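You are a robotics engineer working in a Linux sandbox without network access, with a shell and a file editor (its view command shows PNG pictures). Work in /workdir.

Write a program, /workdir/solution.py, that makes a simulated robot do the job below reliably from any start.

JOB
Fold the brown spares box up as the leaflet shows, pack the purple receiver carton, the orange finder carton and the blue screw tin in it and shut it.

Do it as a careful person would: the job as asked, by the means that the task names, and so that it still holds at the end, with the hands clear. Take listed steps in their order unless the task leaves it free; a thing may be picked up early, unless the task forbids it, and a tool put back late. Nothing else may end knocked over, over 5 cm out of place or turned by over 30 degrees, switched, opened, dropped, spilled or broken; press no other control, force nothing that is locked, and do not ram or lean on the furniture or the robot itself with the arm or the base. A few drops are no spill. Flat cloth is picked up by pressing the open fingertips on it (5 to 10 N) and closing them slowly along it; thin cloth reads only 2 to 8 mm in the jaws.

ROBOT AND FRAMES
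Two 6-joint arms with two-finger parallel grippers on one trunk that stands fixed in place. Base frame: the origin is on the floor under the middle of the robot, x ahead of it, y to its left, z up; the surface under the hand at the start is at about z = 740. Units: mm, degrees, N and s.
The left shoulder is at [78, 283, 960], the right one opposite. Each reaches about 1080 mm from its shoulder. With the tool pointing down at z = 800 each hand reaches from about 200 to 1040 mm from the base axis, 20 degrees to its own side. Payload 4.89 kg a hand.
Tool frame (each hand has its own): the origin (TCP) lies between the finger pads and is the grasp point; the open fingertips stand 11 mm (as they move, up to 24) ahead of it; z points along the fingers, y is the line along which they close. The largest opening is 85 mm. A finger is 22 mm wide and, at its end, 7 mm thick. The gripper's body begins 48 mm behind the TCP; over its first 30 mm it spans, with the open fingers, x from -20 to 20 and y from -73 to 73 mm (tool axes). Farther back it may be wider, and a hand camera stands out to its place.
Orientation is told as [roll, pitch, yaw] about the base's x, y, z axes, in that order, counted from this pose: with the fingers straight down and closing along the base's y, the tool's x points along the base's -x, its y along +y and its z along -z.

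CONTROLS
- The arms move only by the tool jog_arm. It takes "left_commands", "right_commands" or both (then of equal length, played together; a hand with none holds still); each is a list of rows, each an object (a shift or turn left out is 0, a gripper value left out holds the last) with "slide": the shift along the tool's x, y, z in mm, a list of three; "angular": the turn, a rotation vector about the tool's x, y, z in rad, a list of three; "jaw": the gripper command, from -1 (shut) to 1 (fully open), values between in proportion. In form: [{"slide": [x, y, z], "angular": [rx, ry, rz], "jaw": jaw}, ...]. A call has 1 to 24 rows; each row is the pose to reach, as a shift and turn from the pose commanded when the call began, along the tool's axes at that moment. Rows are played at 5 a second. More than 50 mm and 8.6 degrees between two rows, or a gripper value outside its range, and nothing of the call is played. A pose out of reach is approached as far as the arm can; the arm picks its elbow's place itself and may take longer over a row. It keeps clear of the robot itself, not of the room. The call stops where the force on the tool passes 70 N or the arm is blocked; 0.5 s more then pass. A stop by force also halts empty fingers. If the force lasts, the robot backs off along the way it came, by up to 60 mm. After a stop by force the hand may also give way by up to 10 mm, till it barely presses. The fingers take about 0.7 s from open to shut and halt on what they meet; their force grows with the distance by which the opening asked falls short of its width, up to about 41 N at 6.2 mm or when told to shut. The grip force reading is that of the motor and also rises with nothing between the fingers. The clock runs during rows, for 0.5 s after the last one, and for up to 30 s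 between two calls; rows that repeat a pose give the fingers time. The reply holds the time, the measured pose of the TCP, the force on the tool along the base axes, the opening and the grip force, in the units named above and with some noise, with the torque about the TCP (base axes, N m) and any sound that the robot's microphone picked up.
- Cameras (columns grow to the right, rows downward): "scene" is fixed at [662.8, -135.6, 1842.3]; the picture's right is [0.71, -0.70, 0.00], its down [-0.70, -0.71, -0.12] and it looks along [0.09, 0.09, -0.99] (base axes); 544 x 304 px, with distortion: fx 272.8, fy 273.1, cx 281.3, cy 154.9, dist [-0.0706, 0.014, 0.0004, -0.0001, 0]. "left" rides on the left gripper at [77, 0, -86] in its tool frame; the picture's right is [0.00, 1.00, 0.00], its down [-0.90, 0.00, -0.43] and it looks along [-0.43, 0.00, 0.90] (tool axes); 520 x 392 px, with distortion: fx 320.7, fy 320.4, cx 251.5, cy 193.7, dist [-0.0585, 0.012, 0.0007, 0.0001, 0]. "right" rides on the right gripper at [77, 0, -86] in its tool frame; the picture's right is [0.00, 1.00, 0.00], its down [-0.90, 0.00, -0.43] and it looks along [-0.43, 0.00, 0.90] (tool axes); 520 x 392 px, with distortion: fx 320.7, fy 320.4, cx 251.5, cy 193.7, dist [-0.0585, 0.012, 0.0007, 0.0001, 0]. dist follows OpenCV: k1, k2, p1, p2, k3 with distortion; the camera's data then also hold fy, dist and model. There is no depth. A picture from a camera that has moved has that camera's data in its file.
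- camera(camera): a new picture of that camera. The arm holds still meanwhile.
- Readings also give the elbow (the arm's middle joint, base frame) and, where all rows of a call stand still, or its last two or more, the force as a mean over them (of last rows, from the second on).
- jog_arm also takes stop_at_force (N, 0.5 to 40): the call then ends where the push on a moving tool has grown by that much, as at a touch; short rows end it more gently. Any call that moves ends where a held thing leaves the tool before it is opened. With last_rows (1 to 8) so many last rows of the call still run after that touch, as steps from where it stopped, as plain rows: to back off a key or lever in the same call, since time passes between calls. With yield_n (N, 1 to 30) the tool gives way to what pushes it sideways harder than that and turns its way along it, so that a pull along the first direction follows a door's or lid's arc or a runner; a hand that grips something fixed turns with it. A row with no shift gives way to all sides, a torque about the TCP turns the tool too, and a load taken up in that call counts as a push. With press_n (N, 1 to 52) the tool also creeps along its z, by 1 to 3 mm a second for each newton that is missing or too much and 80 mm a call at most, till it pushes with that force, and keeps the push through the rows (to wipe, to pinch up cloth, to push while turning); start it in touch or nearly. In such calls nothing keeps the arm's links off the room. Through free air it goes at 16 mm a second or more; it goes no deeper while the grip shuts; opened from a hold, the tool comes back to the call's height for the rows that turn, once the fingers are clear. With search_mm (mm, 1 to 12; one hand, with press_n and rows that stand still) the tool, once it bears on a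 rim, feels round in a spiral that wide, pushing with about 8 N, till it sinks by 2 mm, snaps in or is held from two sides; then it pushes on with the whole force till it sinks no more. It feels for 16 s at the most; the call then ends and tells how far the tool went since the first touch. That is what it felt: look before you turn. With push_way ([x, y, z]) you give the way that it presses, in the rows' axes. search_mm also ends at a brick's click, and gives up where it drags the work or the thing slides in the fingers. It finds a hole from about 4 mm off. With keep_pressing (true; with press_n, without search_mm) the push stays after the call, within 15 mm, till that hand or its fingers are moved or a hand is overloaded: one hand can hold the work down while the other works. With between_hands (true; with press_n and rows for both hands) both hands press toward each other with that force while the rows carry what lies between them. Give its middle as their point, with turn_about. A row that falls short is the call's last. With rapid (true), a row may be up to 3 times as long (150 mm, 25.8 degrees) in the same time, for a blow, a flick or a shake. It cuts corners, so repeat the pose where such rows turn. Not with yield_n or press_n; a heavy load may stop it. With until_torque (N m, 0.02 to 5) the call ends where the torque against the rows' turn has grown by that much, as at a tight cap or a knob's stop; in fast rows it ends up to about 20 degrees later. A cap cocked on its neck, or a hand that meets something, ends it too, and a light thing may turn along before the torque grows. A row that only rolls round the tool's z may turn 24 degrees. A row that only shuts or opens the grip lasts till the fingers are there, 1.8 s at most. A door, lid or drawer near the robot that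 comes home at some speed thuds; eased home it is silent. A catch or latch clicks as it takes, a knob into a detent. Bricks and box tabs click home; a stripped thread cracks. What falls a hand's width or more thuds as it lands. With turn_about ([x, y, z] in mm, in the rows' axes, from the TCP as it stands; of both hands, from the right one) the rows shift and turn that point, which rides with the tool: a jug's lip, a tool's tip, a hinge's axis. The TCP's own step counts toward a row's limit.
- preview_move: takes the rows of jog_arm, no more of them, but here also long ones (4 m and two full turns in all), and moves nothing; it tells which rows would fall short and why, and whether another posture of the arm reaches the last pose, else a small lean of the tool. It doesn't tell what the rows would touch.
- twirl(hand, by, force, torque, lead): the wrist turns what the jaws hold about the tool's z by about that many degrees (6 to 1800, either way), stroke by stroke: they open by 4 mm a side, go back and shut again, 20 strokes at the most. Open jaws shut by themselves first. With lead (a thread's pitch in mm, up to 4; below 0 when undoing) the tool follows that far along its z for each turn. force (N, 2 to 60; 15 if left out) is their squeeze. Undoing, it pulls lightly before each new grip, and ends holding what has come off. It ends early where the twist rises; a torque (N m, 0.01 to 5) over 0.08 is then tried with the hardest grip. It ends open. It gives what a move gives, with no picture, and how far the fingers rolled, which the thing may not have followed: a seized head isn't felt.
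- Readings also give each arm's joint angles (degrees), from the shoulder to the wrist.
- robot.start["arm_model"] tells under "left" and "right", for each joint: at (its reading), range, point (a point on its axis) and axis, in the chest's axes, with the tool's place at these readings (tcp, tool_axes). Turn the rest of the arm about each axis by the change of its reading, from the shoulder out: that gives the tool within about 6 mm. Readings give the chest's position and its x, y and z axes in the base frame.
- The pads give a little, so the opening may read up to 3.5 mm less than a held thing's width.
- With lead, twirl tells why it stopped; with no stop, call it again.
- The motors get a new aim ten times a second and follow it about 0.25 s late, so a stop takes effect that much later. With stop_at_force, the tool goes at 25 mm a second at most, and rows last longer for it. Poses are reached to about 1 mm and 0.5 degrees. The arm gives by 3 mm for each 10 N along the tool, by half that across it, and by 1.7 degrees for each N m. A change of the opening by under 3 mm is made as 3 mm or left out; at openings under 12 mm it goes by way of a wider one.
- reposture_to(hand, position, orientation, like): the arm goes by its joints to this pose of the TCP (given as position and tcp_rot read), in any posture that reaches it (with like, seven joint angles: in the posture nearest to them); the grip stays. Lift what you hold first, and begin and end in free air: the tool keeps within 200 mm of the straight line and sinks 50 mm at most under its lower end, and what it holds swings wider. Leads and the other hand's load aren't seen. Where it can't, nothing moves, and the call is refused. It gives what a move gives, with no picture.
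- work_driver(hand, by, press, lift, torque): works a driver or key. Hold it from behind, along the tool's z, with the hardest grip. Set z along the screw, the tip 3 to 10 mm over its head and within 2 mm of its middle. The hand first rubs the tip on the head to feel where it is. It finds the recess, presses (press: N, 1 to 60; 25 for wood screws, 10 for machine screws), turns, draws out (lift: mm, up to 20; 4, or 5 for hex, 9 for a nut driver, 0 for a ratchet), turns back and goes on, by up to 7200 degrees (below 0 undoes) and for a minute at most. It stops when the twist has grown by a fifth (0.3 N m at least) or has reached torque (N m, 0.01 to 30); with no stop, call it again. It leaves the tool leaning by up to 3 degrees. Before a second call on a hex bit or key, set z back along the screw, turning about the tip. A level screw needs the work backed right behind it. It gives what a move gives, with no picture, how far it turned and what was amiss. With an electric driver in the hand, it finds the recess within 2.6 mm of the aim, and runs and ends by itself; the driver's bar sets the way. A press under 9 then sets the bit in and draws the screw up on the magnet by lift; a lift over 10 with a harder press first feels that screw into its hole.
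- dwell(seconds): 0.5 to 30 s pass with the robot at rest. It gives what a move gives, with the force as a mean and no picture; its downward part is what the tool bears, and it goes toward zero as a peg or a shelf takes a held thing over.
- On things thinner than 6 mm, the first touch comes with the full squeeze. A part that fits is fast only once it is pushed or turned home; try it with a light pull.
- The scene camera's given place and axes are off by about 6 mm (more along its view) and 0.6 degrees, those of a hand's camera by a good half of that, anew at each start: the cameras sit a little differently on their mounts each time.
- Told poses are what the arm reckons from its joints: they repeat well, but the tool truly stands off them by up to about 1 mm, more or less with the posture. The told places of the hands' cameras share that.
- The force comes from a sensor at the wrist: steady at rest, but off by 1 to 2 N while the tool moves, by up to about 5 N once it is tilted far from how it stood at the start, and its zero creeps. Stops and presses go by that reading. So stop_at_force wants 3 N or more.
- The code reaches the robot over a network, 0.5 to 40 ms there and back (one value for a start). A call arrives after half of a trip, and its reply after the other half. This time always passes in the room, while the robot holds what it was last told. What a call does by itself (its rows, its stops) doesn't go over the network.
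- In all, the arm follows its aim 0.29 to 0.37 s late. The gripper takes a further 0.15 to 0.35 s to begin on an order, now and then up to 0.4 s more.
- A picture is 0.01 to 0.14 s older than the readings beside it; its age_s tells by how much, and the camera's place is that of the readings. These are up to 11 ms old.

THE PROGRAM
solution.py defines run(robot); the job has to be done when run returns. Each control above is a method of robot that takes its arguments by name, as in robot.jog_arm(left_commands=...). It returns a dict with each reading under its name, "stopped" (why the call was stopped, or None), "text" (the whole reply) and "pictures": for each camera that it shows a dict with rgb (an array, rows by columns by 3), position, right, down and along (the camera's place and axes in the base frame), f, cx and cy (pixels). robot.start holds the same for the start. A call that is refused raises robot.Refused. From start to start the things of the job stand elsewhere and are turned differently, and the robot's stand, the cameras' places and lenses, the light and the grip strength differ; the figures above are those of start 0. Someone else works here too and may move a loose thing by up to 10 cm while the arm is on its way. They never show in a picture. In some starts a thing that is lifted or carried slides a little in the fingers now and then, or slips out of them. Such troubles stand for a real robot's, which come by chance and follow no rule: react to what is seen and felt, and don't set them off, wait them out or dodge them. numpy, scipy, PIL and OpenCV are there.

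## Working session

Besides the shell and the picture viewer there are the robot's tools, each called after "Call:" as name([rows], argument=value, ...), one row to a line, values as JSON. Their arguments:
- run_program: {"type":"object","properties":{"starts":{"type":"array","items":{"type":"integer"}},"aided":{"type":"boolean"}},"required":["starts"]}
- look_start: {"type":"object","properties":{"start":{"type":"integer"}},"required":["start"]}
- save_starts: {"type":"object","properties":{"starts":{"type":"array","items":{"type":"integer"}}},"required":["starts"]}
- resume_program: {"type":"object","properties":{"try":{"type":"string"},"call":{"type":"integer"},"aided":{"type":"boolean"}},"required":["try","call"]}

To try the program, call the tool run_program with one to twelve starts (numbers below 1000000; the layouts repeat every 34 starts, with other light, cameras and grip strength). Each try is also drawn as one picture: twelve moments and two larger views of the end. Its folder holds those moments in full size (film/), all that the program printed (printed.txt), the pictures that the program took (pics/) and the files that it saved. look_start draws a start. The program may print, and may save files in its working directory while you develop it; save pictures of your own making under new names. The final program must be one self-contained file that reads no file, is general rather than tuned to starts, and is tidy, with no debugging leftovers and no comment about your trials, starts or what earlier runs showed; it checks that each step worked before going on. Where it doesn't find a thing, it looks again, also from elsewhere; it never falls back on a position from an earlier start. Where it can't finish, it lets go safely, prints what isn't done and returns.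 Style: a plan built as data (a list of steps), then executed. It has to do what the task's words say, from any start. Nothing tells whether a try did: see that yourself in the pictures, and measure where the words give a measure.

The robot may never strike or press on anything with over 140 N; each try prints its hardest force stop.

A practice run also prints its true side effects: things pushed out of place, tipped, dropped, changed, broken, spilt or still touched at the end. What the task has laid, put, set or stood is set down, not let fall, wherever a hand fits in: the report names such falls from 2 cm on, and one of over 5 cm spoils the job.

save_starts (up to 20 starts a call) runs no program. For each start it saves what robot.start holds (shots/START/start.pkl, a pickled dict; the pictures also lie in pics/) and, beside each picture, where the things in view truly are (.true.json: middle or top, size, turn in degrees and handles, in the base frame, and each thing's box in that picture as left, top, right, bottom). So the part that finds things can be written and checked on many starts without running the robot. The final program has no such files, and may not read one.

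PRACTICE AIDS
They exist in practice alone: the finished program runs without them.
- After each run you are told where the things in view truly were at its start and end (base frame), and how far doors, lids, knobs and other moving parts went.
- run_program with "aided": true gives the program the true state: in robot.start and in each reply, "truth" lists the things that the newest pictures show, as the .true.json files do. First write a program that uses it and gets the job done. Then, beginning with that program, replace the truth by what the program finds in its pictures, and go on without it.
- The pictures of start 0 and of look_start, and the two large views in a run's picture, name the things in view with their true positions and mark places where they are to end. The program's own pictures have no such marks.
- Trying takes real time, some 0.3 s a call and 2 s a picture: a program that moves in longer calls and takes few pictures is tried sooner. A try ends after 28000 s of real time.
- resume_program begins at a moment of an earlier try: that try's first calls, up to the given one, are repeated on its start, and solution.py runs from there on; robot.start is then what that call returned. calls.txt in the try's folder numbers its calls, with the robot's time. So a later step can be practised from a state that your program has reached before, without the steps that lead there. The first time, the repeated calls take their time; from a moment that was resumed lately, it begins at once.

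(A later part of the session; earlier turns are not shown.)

```bash
cd /workdir && cat src/30_vision.py src/45_eyes.py
```

```text
# ---------------------------------------------------------------- seeing

CARD_HUE = -56.0
MOUNT_SPREAD = {'scene': vec(0.6, 0.6, 0.6, 5, 5, 8), 'left': vec(0.4, 0.4, 0.4, 3, 3, 4),
                'right': vec(0.4, 0.4, 0.4, 3, 3, 4)}


def sample(image, pixels):
    """The image at these pixels, interpolated; zero outside it."""
    flat = np.float32(pixels).reshape(-1, pixels.shape[-2], 2)
    values = cv2.remap(np.float32(image), flat, None, cv2.INTER_LINEAR, borderValue=0)
    return values.reshape(pixels.shape[:-1] + image.shape[2:])


def on_grid(centre, count, cell, z):
    """A square of points, count cells to each side of the centre; rows run along y."""
    x, y = np.meshgrid(*(middle + cell * np.arange(-count, count + 1) for middle in centre[:2]))
    return np.dstack([x, y, np.full_like(x, z)])


class Picture:
    """A picture in tones of the table's white, with its camera and the parts that the arms leave open."""

    def __init__(self, camera, data, mount_error, postures):
        self.camera, self.lens = camera, data['dist']
        self.focal, self.middle = vec(data['f'], data['fy']), vec(data['cx'], data['cy'])
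        self.told = Frame(np.column_stack([data['right'], data['down'], data['along']]), data['position'])
        self.correct(mount_error)
        rgb = np.float32(data['rgb']) + 6
        weakest = rgb.min(2)
        tone = rgb / np.median(rgb[weakest >= np.percentile(weakest, 92)], 0)
        self.light = tone.min(2)
        self.chroma = cv2.GaussianBlur(tone[..., ::2] - tone[..., 1:2], (0, 0), 0.6)
        self.strength = np.linalg.norm(self.chroma, axis=2)
        self.open = np.ones(weakest.shape, np.float32)
        for posture in postures:
            for centre, radius in zip(posture.centres, posture.radii):
                depth = self.frame.local(centre)[2]
                if depth > radius + 10:
                    u, v = np.int32(self.project(centre))
                    cv2.circle(self.open, (int(u), int(v)), int(self.focal[0] * (radius / depth + 0.015)), 0, -1)

    def correct(self, mount_error):
        self.frame = self.told.then(Frame(Rotation.from_rotvec(np.radians(mount_error[:3])).as_matrix(),
                                          mount_error[3:]))

    def project(self, points):
        local = self.frame.local(points)
        x, y = np.moveaxis(np.clip(local[..., :2] / np.maximum(local[..., 2:], 1), -4, 4), -1, 0)
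        k1, k2, p1, p2, k3 = self.lens
        r = np.minimum(x * x + y * y, 2.5)
        gain = 1 + r * (k1 + r * (k2 + r * k3))
        return np.stack([x * gain + 2 * p1 * x * y + p2 * (r + 2 * x * x),
                         y * gain + 2 * p2 * x * y + p1 * (r + 2 * y * y)], -1) * self.focal + self.middle

    def colour(self, hue, least=0.0):
        """From 0 to 1, how clearly each pixel has this hue."""
        along, aside = self.chroma @ level(hue)[:2], self.chroma @ level(hue + 90)[:2]
        return np.float32(np.clip((along - 1.8 * abs(aside) - least) / (0.08 - least / 2), 0, 1))

    def bare(self, light=0.55):
        return np.float32((self.light > light) & (self.strength < 0.06))

    def cover(self, parts):
        """The pixels that these convex sets of points cover."""
        mask = np.zeros(self.light.shape, np.float32)
        for pixels in parts:
            cv2.fillConvexPoly(mask, cv2.convexHull(np.int32(pixels.reshape(-1, 2) * 16)), 1, shift=4)
        return mask

    def search(self, evidence, marks, centre, span, cell, yaws):
        """Slides marks (x, y, height, weight) over the table; gives the score and place of their best match."""
        inner = round(span / cell)
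        margin = math.ceil(np.hypot(marks[:, 0], marks[:, 1]).max() / cell) + 1
        heights = np.round(marks[:, 2] / cell) * cell
        layers = {z: sample((2 * evidence - 1) * self.open,
                            self.project(on_grid(centre, inner + margin, cell, TABLE + z))) for z in set(heights)}
        best, size = (-math.inf, None), 2 * inner + 1
        for yaw in yaws:
            shifts = margin + np.int32(np.round(marks[:, :3] @ turn(UP, yaw).T / cell))
            total = sum(np.float32(weight) * layers[z][row:row + size, column:column + size]
                        for (column, row, _), z, weight in zip(shifts, heights, marks[:, 3]))
            _, score, _, (column, row) = cv2.minMaxLoc(total)
            if score > best[0]:
                best = score, {'x': centre[0] + (column - inner) * cell, 'y': centre[1] + (row - inner) * cell,
                               'yaw': float(yaw)}
        return best


def marks_of(inside, outside):
    """Marks for a search that scores 1 if all inside points show the colour and no outside point does."""
    return np.vstack([np.column_stack([points, np.full(len(points), sign / (2 * len(points)))])
                      for points, sign in ((np.array(inside), 1), (np.array(outside), -1))])


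def box_marks(state):
    card = box_points(state)
    grid = on_grid((0, 65), 14, 20.0, 0).reshape(-1, 3)
    apart = (cdist(grid[:, :2], card[:, :2]) - 0.4 * card[:, 2]).min(1)
    return marks_of(card[::len(card) // 130], grid[(apart > 8) & (apart < 32)])


class Body:
    """A thing made of flat plates. Its state holds x, y, yaw and the angles of its folds."""

    def __init__(self, outlines, thickness):
        self.faces, self.spans, following = {}, {}, []
        for name, outline in outlines.items():
            loop = along_outline(outline, 6)
            self.faces[name] = np.array([np.column_stack([loop, np.full(len(loop), z)]) for z in (0, thickness)])
            self.spans[name] = slice(len(following), len(following) + len(loop))
            following += list(len(following) + np.roll(np.arange(len(loop)), -1))
        self.following = np.array(following)

    def rims(self, picture, state):
        """The pixels of the plates' lower and upper rims."""
        frames = panel_frames(state)
        return picture.project(place_of(state)(np.hstack([frames[name](face) for name, face in self.faces.items()])))

    def cover(self, picture, state):
        rims = self.rims(picture, state)
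        return picture.cover(rims[:, span] for span in self.spans.values())

    def edges(self, picture, state):
        """The middles, normals and lengths of the rims' short pieces in the picture."""
        rims = self.rims(picture, state)
        along = (rims[:, self.following] - rims).mean(0)
        length = np.linalg.norm(along, axis=1) + 1e-9
        return (rims + rims[:, self.following]) / 2, along[:, ::-1] * (1, -1) / length[:, None], length

    def outline(self, picture, state, reach):
        """Finds the body's outline against the bare table, within some pixels of where the state puts it."""
        middles, normals, length = self.edges(picture, state)
        piece = np.tile(np.arange(len(length)), 2)
        normals = np.vstack([normals, -normals])
        face = (middles[:, piece] * normals).sum(2).argmax(0)
        points = middles[face, piece]
        beyond = points[:, None] + normals[:, None] * vec(2.5, 5)[:, None]
        free = sample((1 - self.cover(picture, state)) * picture.open, beyond).min(1) > 0.9
        face, piece, points, normals = (part[free & (length[piece] > 0.8)] for part in (face, piece, points, normals))
        if not len(points):
            return face, piece, points, normals, 0
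        offsets = np.arange(-reach, reach + 0.1, 0.5)

        def profile(image, shift):
            return sample(image, points[:, None] + normals[:, None] * (offsets + shift)[:, None])

        rise = profile(picture.light, 0.8) - profile(picture.light, -0.8)
        coloured = np.max([profile(picture.strength, -depth) for depth in (1.5, 3.5, 6)], 0) > 0.07
        rise *= coloured & (profile(picture.bare(), 3) > 0.5)
        peak = (rise / (1 + 0.5 * abs(offsets) / reach)).argmax(1)
        weights = np.maximum(rise - 0.4 * rise.max(1, keepdims=True), 0) * (abs(offsets - offsets[peak, None]) < 1.6)
        found = (rise.max(1) > 0.06) & (weights.sum(1) > 0)
        points = points + normals * (weights @ offsets / (weights.sum(1) + 1e-9))[:, None]
        return face[found], piece[found], points[found], normals[found], len(found)

    def fit(self, pictures, state, free=None, mounts=None, reaches=(10, 5, 3)):
        """Fits the place, the free folds and, if given, the cameras' mount errors to the outlines.

        Returns the new state and the least share of a picture's expected outline that was found to match."""
        spread = {'x': 15, 'y': 15, 'yaw': 5, **(free or {})}
        cameras = sorted({picture.camera for picture in pictures}) if mounts else []

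        def unpacked(values):
            for camera, error in zip(cameras, values[len(spread) + len(pictures):].reshape(-1, 6)):
                mounts[camera] = error * MOUNT_SPREAD[camera]
                for picture in pictures:
                    if picture.camera == camera:
                        picture.correct(mounts[camera])
            return {**state, **{key: state[key] + spread[key] * value for key, value in zip(spread, values)}}

        def misses(values):
            now = unpacked(values)
            return [((self.edges(picture, now)[0][face, piece] - points) * normals).sum(1) + 0.3 * glare
                    for picture, (face, piece, points, normals, _), glare
                    in zip(pictures, outlines, values[len(spread):])]

        def residuals(values):
            miss = np.hstack(misses(values)) / (0.25 * reach)
            return np.hstack([np.sign(miss) * np.sqrt(np.log1p(miss ** 2)), values])

        values = np.zeros(len(spread) + len(pictures) + 6 * len(cameras))
        for reach in reaches:
            outlines = [self.outline(picture, unpacked(values), reach) for picture in pictures]
            values = least_squares(residuals, values, max_nfev=12, ftol=1e-4).x
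        return unpacked(values), min(np.count_nonzero(abs(miss) < 1.5) / max(15, outline[4])
                                     for miss, outline in zip(misses(values), outlines))

    def scan(self, picture, state, name, angles):
        """The angle of one fold that best explains the card's colour and the edges in the picture."""
        evidence = (picture.colour(CARD_HUE) - picture.bare()) * picture.open
        shade = cv2.GaussianBlur(np.log(picture.light), (0, 0), 0.8)
        slope = np.dstack([cv2.Sobel(shade, -1, 1, 0), cv2.Sobel(shade, -1, 0, 1)]) / 8
        span = self.spans[name]

        def score(angle):
            trial = {**state, name: angle}
            middles, normals, length = self.edges(picture, trial)
            sharp = np.minimum(abs((sample(slope, middles[:, span]) * normals[span]).sum(2)).max(0) / 0.12, 1)
            seen = sample(picture.open, middles[0, span])
            return float((self.cover(picture, trial) * evidence).sum()) / 8 + (sharp - 0.3) * seen @ length[span]

        return float(max(angles, key=score))


BOX = Body({name: panel[3] for name, panel in PANELS.items()}, CARD)


class Item:
    """A thing to pack: its size, its hue, and how far from its middle that hue shows from above."""

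    def __init__(self, name, size, hue, least=0.0, round_=False):
        self.name, self.size, self.hue, self.least, self.round = name, vec(*size), hue, least, round_
        half = self.size[:2] / 2
        if round_:
            self.shape = np.array([half * level(a)[:2] for a in range(0, 360, 15)])
        else:
            self.shape = half * np.array([(1, -1), (1, 1), (-1, 1), (-1, -1)])
        self.body = Body({'floor': self.shape}, size[2])
        rim = along_outline(self.shape, 9)
        inside, outside = (np.column_stack([rim * (half + by) / half, np.full(len(rim), z)])
                           for by, z in ((-3, size[2] - 3), (14, 0)))
        self.marks = marks_of(inside, np.vstack([outside, [(0, 0, size[2])] * 4]) if round_ else outside)
        self.yaws = [0] if round_ else range(0, 180, 10)
        self.points = panel_points(self.shape) + UP * (size[2] - CARD / 2)


# The leaflet is a wedge; its frame has the origin in the middle of its lower edge and y towards its back.
LEAFLET_SLOPE = vec(0, 150, 260)
LEAFLET_MARKS = marks_of(
    *([EX * x + LEAFLET_SLOPE * up for up, row in rows for x in row] for rows in (
        ((0.74, (-165, -140, -52, 51, 150)), (0.455, (-155, -47, 56, 138, 168)), (0.157, (-116, -86, 88, 118))),
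        ((0.86, (-150, -50, 50, 150)), (0.6, (-150, -100, 0, 100)), (0.45, (-98, 5)),
         (0.16, (-180, -25, 25, 180)), (0.32, (-150, -100, 0))))))
LEAFLET_POINTS = np.array([vec(x, y, 8) + LEAFLET_SLOPE * k for x in np.linspace(-225, 225, 27)
                           for k in np.linspace(0, 1, 19) for y in np.linspace(-12, 200 - 190 * k, 5 if abs(x) > 220 else 2)])


# ---------------------------------------------------------------- looking

STANDS = ((330, 400, 380), (640, 150, 400), (620, 480, 380))
CLEAR_VIEW = turn(EY, 14)


def visible_share(eye, axes, points, centres, radii):
    """The share of the points that a hand camera sees past these balls."""
    rays = points - eye
    length = np.linalg.norm(rays, axis=1)
    local = rays @ axes @ turn(EY, -25.5)
    in_frame = (abs(local[:, 0]) < 0.57 * local[:, 2]) & (abs(local[:, 1]) < 0.75 * local[:, 2])
    apart = np.linalg.norm(centres - eye, axis=1)
    along = rays / length[:, None] @ (centres - eye).T
    hidden = (apart > radii + 20) & (along > 0) & (along < length[:, None]) & (apart ** 2 - along ** 2 < (radii + 4) ** 2)
    return float(np.mean(in_frame & ~hidden.any(1)))


class Eyes:
    """Finds the things, and measures the box's place and folds."""

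    def __init__(self, bench, items):
        self.bench, self.arms, self.items = bench, bench.arms, items
        self.mounts = {camera: np.zeros(6) for camera in MOUNT_SPREAD}

    def picture(self, camera):
        arms = self.arms
        if camera in HANDS:
            arms.play(camera, [arms.aim[camera]])
            if norm(arms.measured(camera).tcp - arms.aim[camera].tcp) > 1.5:
                arms.resume_from_readings(camera)
        data = arms.robot.camera(camera=camera)['pictures'][camera]
        return Picture(camera, data, self.mounts[camera], [arms.posture(hand, arms.measured(hand)) for hand in HANDS])

    def view(self, hand, target, eye, point_sets, spin=None):
        """A picture from the hand's camera, from the place near the eye that shows the points best."""
        bench, arms = self.bench, self.arms
        other, things, card = arms.posture(OTHER[hand]), bench.things(), bench.card()
        spin = arms.posture(hand).spin if spin is None else spin
        shifts = [vec(0, 0, 0)] + [level(a) * r for r in (50, 120) for a in range(0, 360, 60)]
        choices = []
        for shift, rise, facing in itertools.product(shifts, (0, 70), range(0, 360, 30)):
            at = eye + shift + UP * rise
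            axes = tool_axes(target - at, level(facing)) @ CLEAR_VIEW
            pose = Pose(at + axes @ (UP * tip_ahead(0) - CAMERA_AT), axes)
            posture = arms.posture(hand, pose)
            centres, radii = posture.centres, posture.radii
            if posture.possible(5) and (bench.holder is None or posture.gap_to(other.centres, other.radii) > ARM_GAP) \
                    and min(gap_between(centres, radii, things), gap_between(centres, radii, card)) > 25:
                if bench.holder:
                    centres, radii = np.vstack([centres, other.centres]), np.hstack([radii, other.radii])
                seen = np.mean([visible_share(at, axes, points, centres, radii) for points in point_sets])
                choices.append((100 * seen - norm(shift) / 5 - rise / 12 - abs(posture.spin - spin) / 10, pose))
        for _, pose in sorted(choices, key=lambda choice: -choice[0])[:12]:
            if bench.holder is None or bench.route(hand, pose):
                bench.travel(hand, pose, [pose.shifted((target - pose.tip) * 0.6)])
                return self.picture(hand)
        raise Trouble(f'the {hand} hand finds no place to look from')

    def overviews(self):
        """Pictures of the whole table, with the arms in one place after another."""
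        bench, arms = self.bench, self.arms
        bench.let_go()
        for x, y, z in STANDS:
            for hand, s in sorted(HANDS.items(), key=lambda pair: -pair[1] * arms.aim[pair[0]].tip[1]):
                stand = Pose(vec(x, s * y, TABLE + z), leaning(level(180 - s * 20)))
                if bench.fixtures:
                    bench.travel(hand, stand)
                else:
                    arms.glide(hand, arms.aim[hand].opened(0).at_height(max(stand.tip[2], arms.aim[hand].tip[2])))
                    arms.glide(hand, *arms.swing(hand, arms.aim[hand], stand))
            for camera in MOUNT_SPREAD:
                yield self.picture(camera)

    # the box

    def find_box(self, picture, guesses=({},)):
        """Searches the whole table for the box, in each of the guessed shapes."""
        found = []
        for guess in guesses:
            state = {**self.bench.state, **guess}
            score, place = picture.search(picture.colour(CARD_HUE), box_marks(state), (700, 0), 550, 10, range(0, 360, 4))
            found.append((score, {**state, **place}))
        score, state = max(found, key=lambda result: result[0])
        if score > 0.55:
            self.bench.state.update(BOX.fit([picture], state, reaches=(8, 4))[0])
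        return score > 0.55

    def measure(self, picture, scans, guesses=({},)):
        """Updates the box's place, and the folds named in scans, from a picture; tells whether the model fits it."""
        results = []
        for guess in guesses:
            known = {**self.bench.state, **guess}
            _, place = picture.search(picture.colour(CARD_HUE), box_marks(known), (known['x'], known['y']), 140, 5,
                                      known['yaw'] + np.arange(-39, 40, 3))
            free = {name: 10 if name in scans else 1.5 for name in PANELS if name in scans or known[name]}
            starts = [BOX.fit([picture], state, reaches=(12,))[0] for state in (known, {**known, **place})]
            for state in starts[:1 if apart(*starts) < 3 else 2]:
                for name, (low, high) in scans.items():
                    state[name] = BOX.scan(picture, state, name, np.arange(low, high + 1, 2.0))
                results.append(BOX.fit([picture], state, free, reaches=(6, 3)))
        state, match = max(results, key=lambda result: result[1])
        if match > 0.55:
            self.bench.state.update(state)
        return match > 0.55

    def view_box(self, hand, target, eye, names=(), spin=None):
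        box, state = self.bench.box, self.bench.state
        point_sets = [box(box_points(state)[::25])] + [box(box_points(state, [name])[::3]) for name in list(names)[:1]]
        return self.view(hand, box(target), box(eye), point_sets, spin)

    def look(self, hand, target=None, eye=None, scans=None, guesses=({},)):
        """Measures the box with a hand's camera; if that fails, from higher up, and then after finding it anew."""
        scans, target = scans or {}, vec(0, 30, 0) if target is None else target
        eye = target + UP * 320 if eye is None else eye
        for attempt in range(3):
            if attempt == 2 and not any(self.find_box(picture, guesses) for picture in self.overviews()):
                break
            if self.measure(self.view_box(hand, target, eye + UP * 70 * min(attempt, 1), scans), scans, guesses):
                return
        raise Trouble('the box is not where and as it should be')

    # the other things

    def unexplained(self, picture):
        """The part of a picture that neither the box nor the leaflet covers."""
        leaflet = [picture.project(points) for name, points in self.bench.fixtures.items() if name == 'leaflet']
        return (1 - BOX.cover(picture, self.bench.state)) * (1 - picture.cover(leaflet))

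    def find_leaflet(self, picture):
        evidence = picture.colour(CARD_HUE, 0.04) * (1 - BOX.cover(picture, self.bench.state))
        score, place = picture.search(evidence, LEAFLET_MARKS, (750, 0), 750, 8, range(0, 360, 4))
        if score > 0.5:
            _, place = picture.search(cv2.GaussianBlur(evidence, (0, 0), 2.5), LEAFLET_MARKS, (place['x'], place['y']),
                                      30, 3, place['yaw'] + np.arange(-8, 9))
            self.bench.fixtures['leaflet'] = place_of(place)(LEAFLET_POINTS)
        return score > 0.5

    def find_item(self, item, picture, near=None, span=130):
        """The item's place if the picture shows it, near the given point or anywhere on the table."""
        evidence = picture.colour(item.hue, item.least)
        if near is None:
            top = picture.cover([picture.project(self.table_points())])
            leaflet = picture.cover([picture.project(self.bench.fixtures['leaflet'])])
            score, place = picture.search(evidence * top * (1 - leaflet), item.marks, (650, 0), 600, 4, item.yaws)
        else:
            score, place = picture.search(evidence, item.marks, near, span, 2, item.yaws)
        return place if score > 0.6 else None

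    def table_points(self):
        grid = on_grid((650, 0), 30, 20.0, TABLE).reshape(-1, 3)
        return grid[self.bench.inside_table(grid) > -20]

    def chart(self, picture):
        """Outlines the table, and marks whatever else lies on it."""
        bench = self.bench
        grid = on_grid(bench.box.origin, 170, 4.0, TABLE)
        pixels, rest = picture.project(grid), self.unexplained(picture) * picture.open
        bare = cv2.morphologyEx(np.uint8(sample(picture.bare(0.62) * rest, pixels) > 0.6), cv2.MORPH_OPEN, np.ones((4, 4)))
        blank = cv2.dilate(np.uint8(sample(BOX.cover(picture, bench.state), pixels) > 0.5), np.ones((7, 7)))
        labels = cv2.connectedComponents(bare | blank, connectivity=4)[1]
        top = (labels == labels[170, 170]) & (bare > 0)
        if top.sum() < 3000:
            return False
        bench.table = ConvexHull(grid[top][:, :2]).equations
        other = sample((1 - picture.bare()) * cv2.erode(rest, np.ones((5, 5))), pixels) > 0.8
        self.clutter = grid[other & (bench.inside_table(grid) > 20)][::2]
        return True

    def calibrate(self, overview):
        """Finds how the cameras sit on their mounts, from several views of the flat blank."""
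        pictures, middle = [overview], vec(0, 60, 0)
        for hand in HANDS:
            for y, spin in ((-30, -70), (60, 0), (150, 70)):
                pictures.append(self.view_box(hand, middle, vec(0, y, 350), spin=spin))
                self.measure(pictures[-1], {})
        state, match = BOX.fit(pictures, self.bench.state, mounts=self.mounts, reaches=(10, 6, 3))
        self.bench.state.update(state)
        return match > 0.6

    def survey(self):
        """Finds the blank, the leaflet, the table and the things to pack, and calibrates the cameras."""
        bench = self.bench
        for _ in range(3):
            overview = next((picture for picture in self.overviews()
                             if self.find_box(picture) and self.find_leaflet(picture)), None)
            if overview is None:
                raise Trouble('the flat box and its leaflet are not to be seen')
            if self.calibrate(overview) and self.find_leaflet(overview) and self.chart(overview):
                break
        else:
            raise Trouble('the cameras do not agree on where the box lies')
        self.find_items(self.items, [overview])
        for state in bench.items.values():
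            self.clutter = self.clutter[np.linalg.norm(self.clutter - place_of(state).origin, axis=1) > 60]
        bench.fixtures['clutter'] = np.vstack([self.clutter + UP * z for z in (5, 30, 55)])

    def find_items(self, items, pictures=()):
        missing = list(items)
        for picture in itertools.chain(pictures, self.overviews()):
            for item in list(missing):
                place = self.find_item(item, picture)
                if place:
                    self.bench.items[item] = place
                    missing.remove(item)
            if not missing:
                return
        raise Trouble(f'the {missing[0].name} is not to be seen')
```

```bash
cd /workdir && cat src/40_bench.py src/70_plan.py; cat dev/aid.py dev/mk.sh; cat /tmp/p1.py
```

```text
# ---------------------------------------------------------------- sharing the bench between two arms

ARM_GAP, ELBOW_ROOM, THING_GAP, CARD_GAP, HOVER = 25.0, 90.0, 8.0, 5.0, 80.0
STIFFNESS, HOLD_FORCE = 2.5, 50.0


def thinned(poses, count=6):
    """A few of the poses, among them the first two and the last."""
    return poses[:1] + [poses[k] for k in sorted({round(k) for k in np.linspace(1, len(poses) - 1, count)})]


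def gap_between(centres, radii, tree):
    """The gap between a set of balls and a set of points."""
    return float((tree.query(centres)[0] - radii).min())


def hand_gap(pose, tree):
    """The gap between a hand, its pads left out, and a set of points."""
    balls = hand_balls(round(pose.opening))[12:]
    return gap_between(balls[:, :3] @ pose.axes.T + pose.tcp, balls[:, 3], tree)


def holding_pose(spot, lean, direction, facing):
    """A shut fingertip with its corner on the spot, leaning in that direction."""
    towards = level(direction)
    return Pose(spot + FINGER_HALF_WIDTH * (UP * sind(lean) - towards * cosd(lean)),
                leaning(facing * towards, towards, lean))


def holds_on(spots, *states):
    """The poses, in the box frame, in which a shut hand presses on one of the spots and clears the card."""
    card = cKDTree(np.vstack([box_points(state) for state in states]))
    holds = {key: holding_pose(*key) for key in itertools.product(spots, (15, 30, 42), range(0, 360, 30), (-1, 1))}
    return {key: pose for key, pose in holds.items() if hand_gap(pose, card) > CARD_GAP}


class Demand:
    """What a step asks of the arms, in the box frame.

    ways: the working hand's poses, for each hand and variant; holds: where the other hand may press meanwhile;
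    force: how hard; duets: for each variant, pairs of poses that the two hands take at the same time later on."""

    def __init__(self, ways, holds=None, force=HOLD_FORCE, duets=None):
        self.ways = {key: thinned(way) for key, way in ways.items()}
        self.holds, self.force, self.duets = holds, force, duets or {}


def for_both(ways):
    return {(hand, variant): way for hand in HANDS for variant, way in ways.items()}


class Bench:
    """What is known of the table, and the ways of the arms over it."""

    def __init__(self, robot):
        self.arms = Arms(robot)
        self.state = dict.fromkeys([*PANELS, 'x', 'y', 'yaw'], 0.0)
        self.items, self.fixtures, self.table = {}, {}, None
        self.holder, self.hold_key = None, None

    @property
    def box(self):
        return place_of(self.state)

    def things(self, but=None):
        """Points on everything that stands on the table apart from the box."""
        loose = [place_of(state)(item.points) for item, state in self.items.items() if item is not but]
        return cKDTree(np.vstack([*self.fixtures.values(), *loose]))

    def card(self):
        return cKDTree(self.box(box_points(self.state)))

    def inside_table(self, points):
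        """How far these points lie within the table's edge."""
        return -(points[..., :2] @ self.table[:, :2].T + self.table[:, 2]).max(-1)

    # ways through free air

    def route(self, hand, goal):
        """A clear way from where the hand is to the goal, or None."""
        arms, start = self.arms, self.arms.aim[hand]
        other, things, card = arms.posture(OTHER[hand]), self.things(), self.card()

        def gaps(pose):
            posture = arms.posture(hand, pose)
            centres, radii = posture.centres, posture.radii
            if arms.laden[hand]:
                centres, radii = np.vstack([centres, LOAD_BALLS @ pose.axes.T + pose.tip]), np.r_[radii, [12] * 6]
            return vec(posture.reserve, posture.gap_to(other.centres, other.radii), gap_between(centres, radii, things),
                       gap_between(centres, radii, card), (centres[:, 2] - radii).min() - TABLE)

        wanted = np.minimum(vec(6, ARM_GAP, 15, 12, 12), np.minimum(gaps(start), gaps(goal)) - 3)
        ways = [[]]
        for height in TABLE + vec(0, 110, 170, 240, 320, 400):
            above = [pose.at_height(max(height, start.tip[2], goal.tip[2])) for pose in (start, goal)]
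            back = [pose.shifted(-pose.axes[:, 2] * max(0, height - pose.tip[2])) for pose in (start, goal)]
            ways += [above[:1], above[1:], above, back, [above[0], back[1]], [back[0], above[1]]]
            ways += [[ends[0], rest.at_height(above[0].tip[2]), ends[1]]
                     for rest in self.rests(hand)[:2] for ends in (above, back)]
        for way in ways:
            poses = [start]
            for pose in way + [goal]:
                leg = arms.swing(hand, poses[-1], pose)
                if any((gaps(step) < wanted).any() for step in leg):
                    break
                poses += leg
            else:
                return poses[1:]
        return None

    def rests(self, hand):
        s = HANDS[hand]
        return [Pose(vec(x, s * y, TABLE + z), leaning(level(180 - s * 30)), self.arms.aim[hand].opening)
                for x, y, z in ((520, 300, 200), (420, 200, 200), (450, 480, 200), (330, 330, 330), (450, 480, 380))]

    def park(self, hand, clear_of=()):
        """Takes a hand back to its own side, well clear of these postures of the other arm; tells if it could."""
        things, card = self.things(), self.card()
        for rest in self.rests(hand):
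            posture = self.arms.posture(hand, rest)
            if min(gap_between(posture.centres, posture.radii, tree) for tree in (things, card)) > 30 and \
                    all(posture.gap_to(other.centres, other.radii) > ELBOW_ROOM for other in clear_of):
                way = self.route(hand, rest)
                if way:
                    self.arms.glide(hand, *way)
                    return True
        return False

    def travel(self, hand, goal, then=(), park=True):
        """Brings a hand to the goal. An idle arm first makes room for that, and for the poses that follow."""
        other = OTHER[hand]
        postures = [self.arms.posture(hand, pose) for pose in (goal, *then)]
        idle, busy = self.arms.posture(other), self.holder == other or not park
        crowded = not busy and min(p.gap_to(idle.centres, idle.radii) for p in postures) < ELBOW_ROOM
        way = None if crowded else self.route(hand, goal)
        if not way and not busy and not self.park(other, postures):
            self.park(hand)
            self.park(other, postures)
        way = way or self.route(hand, goal)
        if not way:
            raise Trouble(f'the {hand} hand finds no clear way')
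        self.arms.glide(hand, *way)

    # which hand does what

    def room_for(self, hand, poses, things, margin=0):
        """The arm's postures along these poses, or None if one is out of reach or too near a thing."""
        postures = []
        for pose in poses:
            posture = self.arms.posture(hand, pose)
            if not posture.possible(margin) or (postures and abs(posture.spin - postures[-1].spin) > 120) or \
                    gap_between(posture.centres, posture.radii, things) < THING_GAP + margin:
                return None
            postures.append(posture)
        return postures

    def options(self, demand, box, things, margin=0):
        """Yields (merit, hand, variant, hold) for each way to meet a demand with the box at this place."""

        @functools.lru_cache(maxsize=None)
        def holding(hand, key):
            poses = [demand.holds[key].placed(box)]
            found = self.inside_table(poses[0].tip) > 20 and self.room_for(hand, poses, things, margin)
            return found[0] if found else None

        def in_duet(hand, pair):
            both = [self.room_for(h, [pose.placed(box)], things, margin) for h, pose in zip((hand, OTHER[hand]), pair)]
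            return all(both) and both[0][0].gap_to(both[1][0].centres, both[1][0].radii) > ARM_GAP / 2 + margin

        for (hand, variant), way in demand.ways.items():
            way = [pose.placed(box) for pose in way]
            postures = self.room_for(hand, way[::-1], things, margin)
            if not postures or any(pose.tip[2] < TABLE + CARD and self.inside_table(pose.tip) < margin - 15 for pose in way):
                continue
            if not all(in_duet(hand, pair) for pair in demand.duets.get(variant, ())):
                continue
            merit = min(60, *(p.reserve for p in postures)) / 3 - variant[0] \
                - abs(postures[-1].spin - self.arms.posture(hand).spin) / 30
            if demand.holds is None:
                yield merit, hand, variant, None
                continue
            centres, radii = np.vstack([p.centres for p in postures]), np.hstack([p.radii for p in postures])
            for key in demand.holds:
                posture = holding(OTHER[hand], key)
                gap = posture.gap_to(centres, radii) if posture else 0
                if gap > ARM_GAP + margin:
                    kept = 30 * ((self.holder, self.hold_key) == (OTHER[hand], key))
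                    yield merit + min(gap, 70) / 2 + min(posture.reserve, 60) / 6 - key[1] / 5 + kept, hand, variant, key

    def cast(self, demand):
        """The best of the options where the box now stands, or None."""
        return max(self.options(demand, self.box, self.things()), key=lambda option: option[0], default=None)

    # holding the box down

    def hold(self, hand, key, pose, force):
        """Presses the box to the table and keeps it there."""
        arms = self.arms
        self.let_go()
        self.travel(hand, pose.at_height(TABLE + HOVER + 10), [pose])
        arms.glide(hand, pose.shifted(UP * 6))
        if not arms.touch(hand, pose.shifted(UP * -6)):
            raise Trouble('the holding hand does not meet the box')
        self.holder, self.hold_key = hand, key
        arms.press(hand, force)
        sideways = np.clip(arms.force(hand) * (1, 1, 0) / 4, -4, 4)
        arms.press(hand, force, [arms.aim[hand].shifted(sideways)] * 3, keep=True)

    def let_go(self):
        """Lifts the holding hand off the box, once the other one is out of its way."""
        arms, hand = self.arms, self.holder
        if hand:
            way = in_steps(arms.aim[hand], [arms.aim[hand].at_height(TABLE + HOVER + 10)], 30)
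            postures, other = [arms.posture(hand, pose) for pose in way], arms.posture(OTHER[hand])
            if min(posture.gap_to(other.centres, other.radii) for posture in postures) < ARM_GAP:
                self.park(OTHER[hand], postures)
            self.holder = self.hold_key = None
            arms.lift_off(hand, 30)
            arms.glide(hand, way[-1])

    def free_hands(self):
        """Sets down whatever is held, opens a little and lifts both hands off the work."""
        arms = self.arms
        for hand in sorted(HANDS, key=lambda hand: hand == self.holder):
            if hand == self.holder:
                self.let_go()
                continue
            arms.resume_from_readings(hand)
            if arms.laden[hand] and arms.grips(hand):
                arms.touch(hand, arms.aim[hand].at_height(TABLE + 2))
            arms.laden[hand] = False
            here = arms.measured(hand)
            if hand_gap(here, self.card()) < 40 or here.tip[2] < TABLE + HOVER:
                here = here.opened(min(WIDEST, here.opening + 14))
                arms.play(hand, in_steps(arms.aim[hand], [here] * 4))
                arms.play(hand, in_steps(arms.aim[hand], [here.shifted(-here.axes[:, 2] * 70)], 15))

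    # where the box should stand

    def slides(self, stride, gap):
        """Yields the ways, as lists of frames, on which the box can slide to a free place; short ones first."""
        card, tray = box_points(self.state), box_points({}, ['floor', 'back'])[::15]
        footprint, things = cKDTree(card[:, :2]), self.things().data
        things = things[things[:, 2] < TABLE + 50]

        def frame(move):
            return place_of({key: self.state[key] + by for key, by in zip(('x', 'y', 'yaw'), move * stride)})

        @functools.lru_cache(maxsize=None)
        def room(*move):
            box = frame(move)
            return min(footprint.query(box.local(things)[:, :2], distance_upper_bound=25)[0].min(),
                       self.inside_table(box(tray)).min() + 10, self.inside_table(box(card[::20])).min() + 110)

        costs = {by: norm(vec(*by) * (1, 1, 1.2)) for by in itertools.product((-1, 0, 1), repeat=3)}
        queue, seen = [(0, (0, 0, 0), [])], set()
        while queue:
            length, move, way = heapq.heappop(queue)
            if move in seen or max(abs(vec(*move)) - (10, 10, 8)) > 0:
                continue
            if way and min(room(*point) for point in np.linspace(way[-1], move, 4)[1:]) < min(gap, room(*way[-1]) + 1):
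                continue
            seen.add(move)
            way = way + [move]
            if len(way) > 1 and room(*move) > 1.5 * gap:
                yield [frame(point) for point in way]
            for by, cost in costs.items():
                heapq.heappush(queue, (length + cost, tuple(a + b for a, b in zip(move, by)), way))

    def better_place(self, demands, grips, stride, gap):
        """A hand, a grip and a way to the place at which the longest run of these demands can be met."""
        things, best, longest = self.things(), None, 0
        for way in self.slides(stride, gap):
            def met(demand):
                return next(self.options(demand, way[-1], things, margin=gap * 2 / 3), None)

            if not all(met(demand) for demand in demands[longest::-1]):
                continue
            for (hand, _), grip in grips.items():
                if self.room_for(hand, [grip.placed(frame) for frame in way], things):
                    best = hand, grip, way
                    longest += len(list(itertools.takewhile(met, demands[longest:])))
                    break
            if longest == len(demands):
                break
        return best


# ---------------------------------------------------------------- the plan

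ATTEMPTS = 4
PURPLE = Item('purple receiver carton', (62, 42, 18), hue=65)
ORANGE = Item('orange finder carton', (50, 36, 19), hue=-26, least=0.07)
TIN = Item('blue screw tin', (48, 48, 18), hue=116, round_=True)


def make_plan():
    """The stages in their order; the steps within a stage may be taken in any order."""
    return [
        [side_wall(1), side_wall(-1)],
        [Ear(1, -1), Ear(1, 1), Ear(-1, 1), Ear(-1, -1)],
        [FrontWall()],
        [InnerWall()],
        [Tabs()],
        [lid_wing(1), lid_wing(-1), lid_flap()],
        [RaiseLid()],
        [BackWall()],
        [Pack(PURPLE, -35, -12, yaw=0)],
        [Pack(ORANGE, 39, -12, yaw=0)],
        [Pack(TIN, 0, 42, yaw=90)],
        [Shut()],
    ]


def move_box(bench, eyes, steps):
    """Slides the box to where the arms can do as many of the coming steps as possible."""
    arms, state, demands = bench.arms, dict(bench.state), []
    for step in steps:
        demands.append(step.demand(bench, state))
        state.update(step.outcome)
    walls = [s for s in (1, -1) if bench.state[NAMED_SIDE[s] + ' side'] > 75]
    grips = {(s, facing): Pose(vec(s * SIDE_X, 0, 22), leaning(facing * EY)) for s in walls for facing in (1, -1)}
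    if not walls:
        grips = {(y, x): Pose(vec(0, y, CARD), leaning(level(x)), 60) for y in (60, 0, 130) for x in (0, 90, 180, 270)}
    choice = bench.better_place(demands, for_both(grips), vec(30, 30, 15), gap=12) or \
        bench.better_place(demands, for_both(grips), vec(15, 15, 7.5), gap=7)
    if not choice:
        raise Trouble('there is no place on the table where the arms can go on with the box')
    hand, grip, way = choice
    path = [grip.placed(frame) for frame in way]
    start = path[0].opened(36) if walls else path[0]
    bench.let_go()
    bench.travel(hand, start.at_height(TABLE + HOVER), path)
    if walls:
        arms.glide(hand, start, step=15)
        arms.glide(hand, *path[:1] * 4)
        arms.glide(hand, *path, step=14)
        arms.glide(hand, *[path[-1].opened(30)] * 4)
        arms.glide(hand, path[-1].opened(30).at_height(TABLE + HOVER))
    else:
        arms.glide(hand, start.shifted(UP * 6))
        arms.touch(hand, start.shifted(UP * -6))
        arms.press(hand, 15)
        arms.press(hand, 15, [pose.at_height(arms.aim[hand].tip[2]) for pose in path], step=12)
        arms.lift_off(hand, HOVER)
    bench.state.update(x=way[-1].origin[0], y=way[-1].origin[1], yaw=way[-1].yaw)
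    eyes.look(hand)


def choose(bench, eyes, stage, later):
    """The step of this stage that the arms can do best, with its option; the box is moved if there is none."""
    for _ in range(3):
        demands = {step: step.demand(bench, bench.state) for step in stage}
        options = {step: bench.cast(demand) for step, demand in demands.items()}
        possible = [step for step in stage if options[step]]
        if possible:
            step = max(possible, key=lambda step: options[step][0])
            return step, demands[step], options[step]
        move_box(bench, eyes, stage + later)
    raise Trouble('the arms cannot get at the box')


def attempt(bench, eyes, step, demand, option):
    """Does a step once, and tells whether it worked."""
    _, hand, variant, key = option
    try:
        if key is None:
            bench.let_go()
        elif (bench.holder, bench.hold_key) != (OTHER[hand], key):
            planned = dict(bench.state)
            bench.hold(OTHER[hand], key, demand.holds[key].placed(bench.box), demand.force)
            eyes.look(hand, step.target)
            if apart(bench.state, planned) > 12:
                bench.let_go()
                return False
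        step.perform(bench, eyes, hand, variant)
    except Trouble as trouble:
        print(f'{step.label}: {trouble}')
        bench.free_hands()
    return step.check(bench, eyes, hand)


def execute(bench, eyes, plan):
    """Works through the plan and strikes out each step once it is seen to be done."""
    failures = collections.Counter()
    while plan:
        step, demand, option = choose(bench, eyes, plan[0], sum(plan[1:], []))
        if attempt(bench, eyes, step, demand, option):
            print(f'done: {step.label}')
            plan[0].remove(step)
            if not plan[0]:
                plan.pop(0)
        else:
            failures[step] += 1
            if failures[step] == ATTEMPTS:
                raise Trouble(f'cannot {step.label}')


def run(robot):
    bench, plan = Bench(robot), make_plan()
    eyes = Eyes(bench, [PURPLE, ORANGE, TIN])
    try:
        eyes.survey()
        execute(bench, eyes, plan)
        print('The box is folded, packed and shut.')
    except (Trouble, robot.Refused) as trouble:
        print(f'Stopped: {trouble}. Not done: ' + '; '.join(step.label for stage in plan for step in stage))
    with contextlib.suppress(Trouble, robot.Refused):
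        bench.free_hands()


# ---- development only
import base64, pickle, time, zlib
np.set_printoptions(precision=1, suppress=True, linewidth=200)
SHORT = {'front wall': 'front', 'wall top': 'top', 'inner wall': 'inner', 'back wall': 'back', 'lid flap': 'flap',
         'right lid wing': 'right wing', 'left lid wing': 'left wing', '': 'box'}
OVERRIDE, RESUME, STOP_AFTER, CALL0, TRACE_ANGLES = False, None, None, 0, True
def brief(n): return ''.join(w[0] for w in n.split()) if ' ' in n else n
class Spy:
    def __init__(s, robot):
        s._r = robot; s.shown = {}; s.bench = None; s.truth = {}; s.t = 0; s.start = robot.start; s.calls = CALL0; s.note(robot.start); s.dumps = []
    def note(s, r):
        s.t = r.get('time', s.t)
        for t in r.get('truth', []):
            n = t['name'].replace('brown spares box', '').strip()
            s.truth[SHORT.get(n, n)] = dict(t, time=s.t)
        odd = [l for l in r.get('text', '').split('\n') if l and not l.startswith(('time', 'left_', 'right_', 'chest', 'left joints', 'right joints'))]
        odd = [l[:110] for l in odd if 'pics/' not in l and 'as much as was asked' not in l and not l.startswith('stopped: the push on the tool grew')]
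        if odd and 'time' in r and r is not s.start: s.log('   ! [%d]' % s.calls, odd[:3])
    def log(s, *a):
        with open('log.txt', 'a') as f: _print(*a, file=f)
    def __getattr__(s, name):
        f = getattr(s._r, name)
        if not callable(f) or isinstance(f, type): return f
        def call(**kw):
            r = f(**kw); s.calls += 1; s.note(r); s.last = r; s.trace(name, kw, r); return r
        return call
    def trace(s, name, kw, r):
        if 'left_position' not in r or s.bench is None: return
        b = s.bench; box = b.box; old = b.arms.reply; b.arms.reply = r; parts = []
        for h in HANDS:
            if h + '_commands' in kw or name == 'dwell' or h == b.holder:
                parts.append('%s%s tip%s F%s op%.1f/%.0f' % (h[0].upper(), len(kw.get(h + '_commands', ())), box.local(b.arms.measured(h).tip), b.arms.force(h) @ box.axes, r[h + '_opening'], r[h + '_grasp_force']))
        b.arms.reply = old
        with open('trace.txt', 'a') as f: _print(s.calls, '%.0fs' % s.t, *parts, *(k[:5] + '=%s' % v for k, v in kw.items() if 'commands' not in k and k != 'push_way'), 'STOP' if r.get('stopped') else '', s.angles() if 'truth' in r and TRACE_ANGLES else '', file=f)
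    def state(s):
        if 'box' not in s.truth: return None
        b = s.truth['box']
        return {'x': b['centre'][0], 'y': b['centre'][1], 'yaw': b['yaw'], **{n: t['now'] for n, t in s.truth.items() if 'now' in t and n in PANELS}}
    def angles(s):
        now = {n: round(a) for n, a in (s.state() or {}).items() if n in PANELS}; old = s.shown; s.shown = now
        return ' '.join(brief(n) + '=%.0f' % a for n, a in sorted(now.items()) if abs(a - old.get(n, 0)) > 0.6)
    def all_angles(s):
        return ' '.join(brief(n) + '=%.0f' % a for n, a in sorted((s.state() or {}).items()) if n in PANELS and abs(a) > 0.6)

_picture, _measure, _choose, _attempt, _move_box, _calibrate, _find_item, _print = Eyes.picture, Eyes.measure, choose, attempt, move_box, Eyes.calibrate, Eyes.find_item, print
SPY = None
def print(*a):
    if not str(a[0]).startswith('done'): SPY.log(*a)
def picture(self, camera):
    p = _picture(self, camera); s = self.arms.robot
    data = dict(s.last['pictures'][camera]); data['rgb'] = cv2.imencode('.png', np.uint8(data['rgb'])[..., ::-1])[1]
    p.dump = dict(n=len(s.dumps), call=s.calls, camera=camera, data=data, mount=self.mounts[camera].copy(), truth=s.state(),
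                  poses={h: (q.tip, q.axes, q.opening) for h in HANDS for q in [self.arms.measured(h)]}, shoulder=self.arms.shoulder,
                  things={n: t for n, t in s.truth.items() if n not in PANELS}, state=dict(self.bench.state), uses=[])
    s.dumps.append(p.dump); return p
def errors(state, true, names):
    d = place_of(true).local(place_of(state).origin)
    return 'd=(%.1f %.1f %.1f)' % (d[0], d[1], wrap(state['yaw'] - true['yaw'])) + ''.join(' %s %.0f/%.0f' % (brief(n), state[n], true[n]) for n in PANELS if n in true and (n in names or abs(state[n] - true[n]) > 6))
def measure(self, p, scans, guesses=({},)):
    s = self.arms.robot; before = dict(self.bench.state); t = time.process_time(); ok = _measure(self, p, scans, guesses); true = s.state(); st = self.bench.state
    p.dump['uses'].append(('measure', before, scans, ok, dict(st), guesses))
    if true:
        bad = not ok or apart(st, true) > 6 or any(abs(st[n] - true[n]) > 12 for n in scans if n in true)
        s.log('  see#%d %s' % (p.dump['n'], p.camera[0]), 'ok' if ok else 'NO', errors(st, true, scans), '%.1fs' % (time.process_time() - t), 'BAD' if bad else '')
        if OVERRIDE and bad and len(self.bench.fixtures) > 1:
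            st.update({k: v for k, v in true.items() if k in scans or k not in PANELS}); return True
    return ok
def calibrate(self, overview):
    ok = _calibrate(self, overview); s = self.arms.robot
    s.log('calibrated', ok, self.mounts, errors(self.bench.state, s.state(), ()) if s.state() else ''); return ok
def find_item(self, item, p, near=None, span=130):
    place = _find_item(self, item, p, near, span); s = self.arms.robot; t = s.truth.get(item.name)
    p.dump['uses'].append(('item', item.name, near, span, place))
    s.log('  item#%d' % p.dump['n'], item.name[:6], place and '%.0f %.0f %.0f' % (place['x'], place['y'], place['yaw']), t and 'true %s %.0f tilt %s' % (np.array(t['centre']), t['yaw'], t.get('tilt')))
    return place
def choose(bench, eyes, stage, later):
    s = bench.arms.robot
    saved = dict(state=bench.state, items={i.name: v for i, v in bench.items.items()}, fixtures={k: np.float16(v) for k, v in bench.fixtures.items()}, table=bench.table,
                 holder=bench.holder, hold_key=bench.hold_key, mounts=eyes.mounts, labels=[x.label for x in stage + later], call=s.calls,
                 aim={h: (q.tip, q.axes, q.opening) for h, q in bench.arms.aim.items()})
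    pickle.dump(saved, open('state_%d.pkl' % s.calls, 'wb'))
    if STOP_AFTER and not any(STOP_AFTER in x.label for x in stage + later): raise Trouble('enough')
    return _choose(bench, eyes, stage, later)
def attempt(bench, eyes, step, demand, option):
    s = bench.arms.robot; s.log('[%d %.0fs] %s' % (s.calls, s.t, step.label), option[1:])
    ok = _attempt(bench, eyes, step, demand, option); s.log('  ->', ok, ' '.join(brief(n) + '=%.0f' % (s.state() or {}).get(n, 0) for n in {**step.outcome, **step.scans})); return ok
def move_box(bench, eyes, steps):
    s = bench.arms.robot; o = dict(bench.state); s.log('[%d %.0fs] move' % (s.calls, s.t)); _move_box(bench, eyes, steps)
    s.log('  moved', *('%.0f' % (bench.state[k] - o[k]) for k in ('x', 'y', 'yaw')))
Eyes.picture, Eyes.measure, Eyes.calibrate, Eyes.find_item = picture, measure, calibrate, find_item
_init = Bench.__init__
def init(self, robot): _init(self, robot); robot.bench = self
Bench.__init__ = init
_run, _survey, _make_plan = run, Eyes.survey, make_plan
def run(robot):
    global SPY, make_plan, CALL0
    if RESUME:
        saved = pickle.loads(zlib.decompress(base64.b64decode(RESUME))); CALL0 = saved['call']
        make_plan = lambda: [st for st in ([x for x in stage if x.label in saved['labels']] for stage in _make_plan()) if st]
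        def survey(self):
            b = self.bench; b.state.update(saved['state']); b.table, b.holder, b.hold_key = saved['table'], saved['holder'], saved['hold_key']
            b.fixtures = {k: np.float64(v) for k, v in saved['fixtures'].items()}; self.mounts = saved['mounts']
            b.items = {i: saved['items'][i.name] for i in self.items if i.name in saved['items']}
            b.arms.aim = {h: Pose(*q) for h, q in saved['aim'].items()}
        Eyes.survey = survey
    SPY = Spy(robot)
    try: _run(SPY)
    except Exception:
        import traceback; print(traceback.format_exc()[-1500:])
    finally:
        pickle.dump(SPY.dumps, open('dumps.pkl', 'wb')); print('end: %d calls %.0fs cpu %.0fs' % (SPY.calls, SPY.t, time.process_time()), SPY.all_angles())
#!/bin/bash
# usage: dev/mk.sh [python statements...]   (RESUME=runs/NNN/state_X.pkl in the environment)
cd /workdir; cat src/*.py dev/aid.py > solution.py
for a in "$@"; do if [ -f "$a" ]; then cat "$a" >> solution.py; else echo "$a" >> solution.py; fi; done
if [ -n "$RESUME" ]; then python -c "
import base64,zlib,sys
print('RESUME =', repr(base64.b64encode(zlib.compress(open('$RESUME','rb').read())).decode()))" >> solution.py; fi
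python -m py_compile solution.py && wc -l solution.py
def execute(bench, eyes, plan):
    s=bench.arms.robot; arms=bench.arms; hand='right'; step=plan[0][0]
    eyes.picture('scene'); bench.state.update({k:v for k,v in s.state().items() if k not in PANELS}); box=bench.box
    out=-EX; cr=vec(-SIDE_X,0,0)
    def rep(tag):
        m=box.local(arms.measured(hand).tip); F=arms.force(hand)@box.axes; a=s.state()['left side']; st=s.state()
        s.log(tag,'tip',m,'F',F,'a=%.1f edge z=%.1f slip=%.1f'%(a,48.5*sind(a),m[2]-48.5*sind(a)),'box',box.local((st['x'],st['y'],TABLE))[:2])
    def go(*poses,step=45): arms.glide(hand,*(p.placed(box) for p in poses),step=step)
    def at(across,z,y=0): return corner(cr+out*across+UP*z+EY*y,out,0,1)
    bench.travel(hand,at(55,80).placed(box),[at(55,0).placed(box)])
    for bite in (2.5,4.8,7.5):
        go(at(55,5),at(55,0.3),at(55,0.3)); rep('down')
        go(at(48.5-bite,0.3),at(48.5-bite,0.3),step=3); rep('bite %.1f'%bite)
        go(at(48.3-bite,4.5),at(48.3-bite,4.5)); rep(' 5')
        go(at(47.8-bite,8.7),at(47.8-bite,8.7)); rep(' 10')
        arms.wait(2); rep(' wait')
        go(at(48.3-bite,4.5),at(48.5-bite,1.5),at(55,1.5))
    go(at(55,0.8),at(55,0.8)); go(at(45.5,0.8),at(45.5,0.8),step=3); rep('bite')
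    for y in (3,6,9): go(at(45.5,0.8,y),at(45.5,0.8,y)); rep(' slide')
    go(at(55,0.8,9),at(55,60))
    raise Trouble('enough')
```

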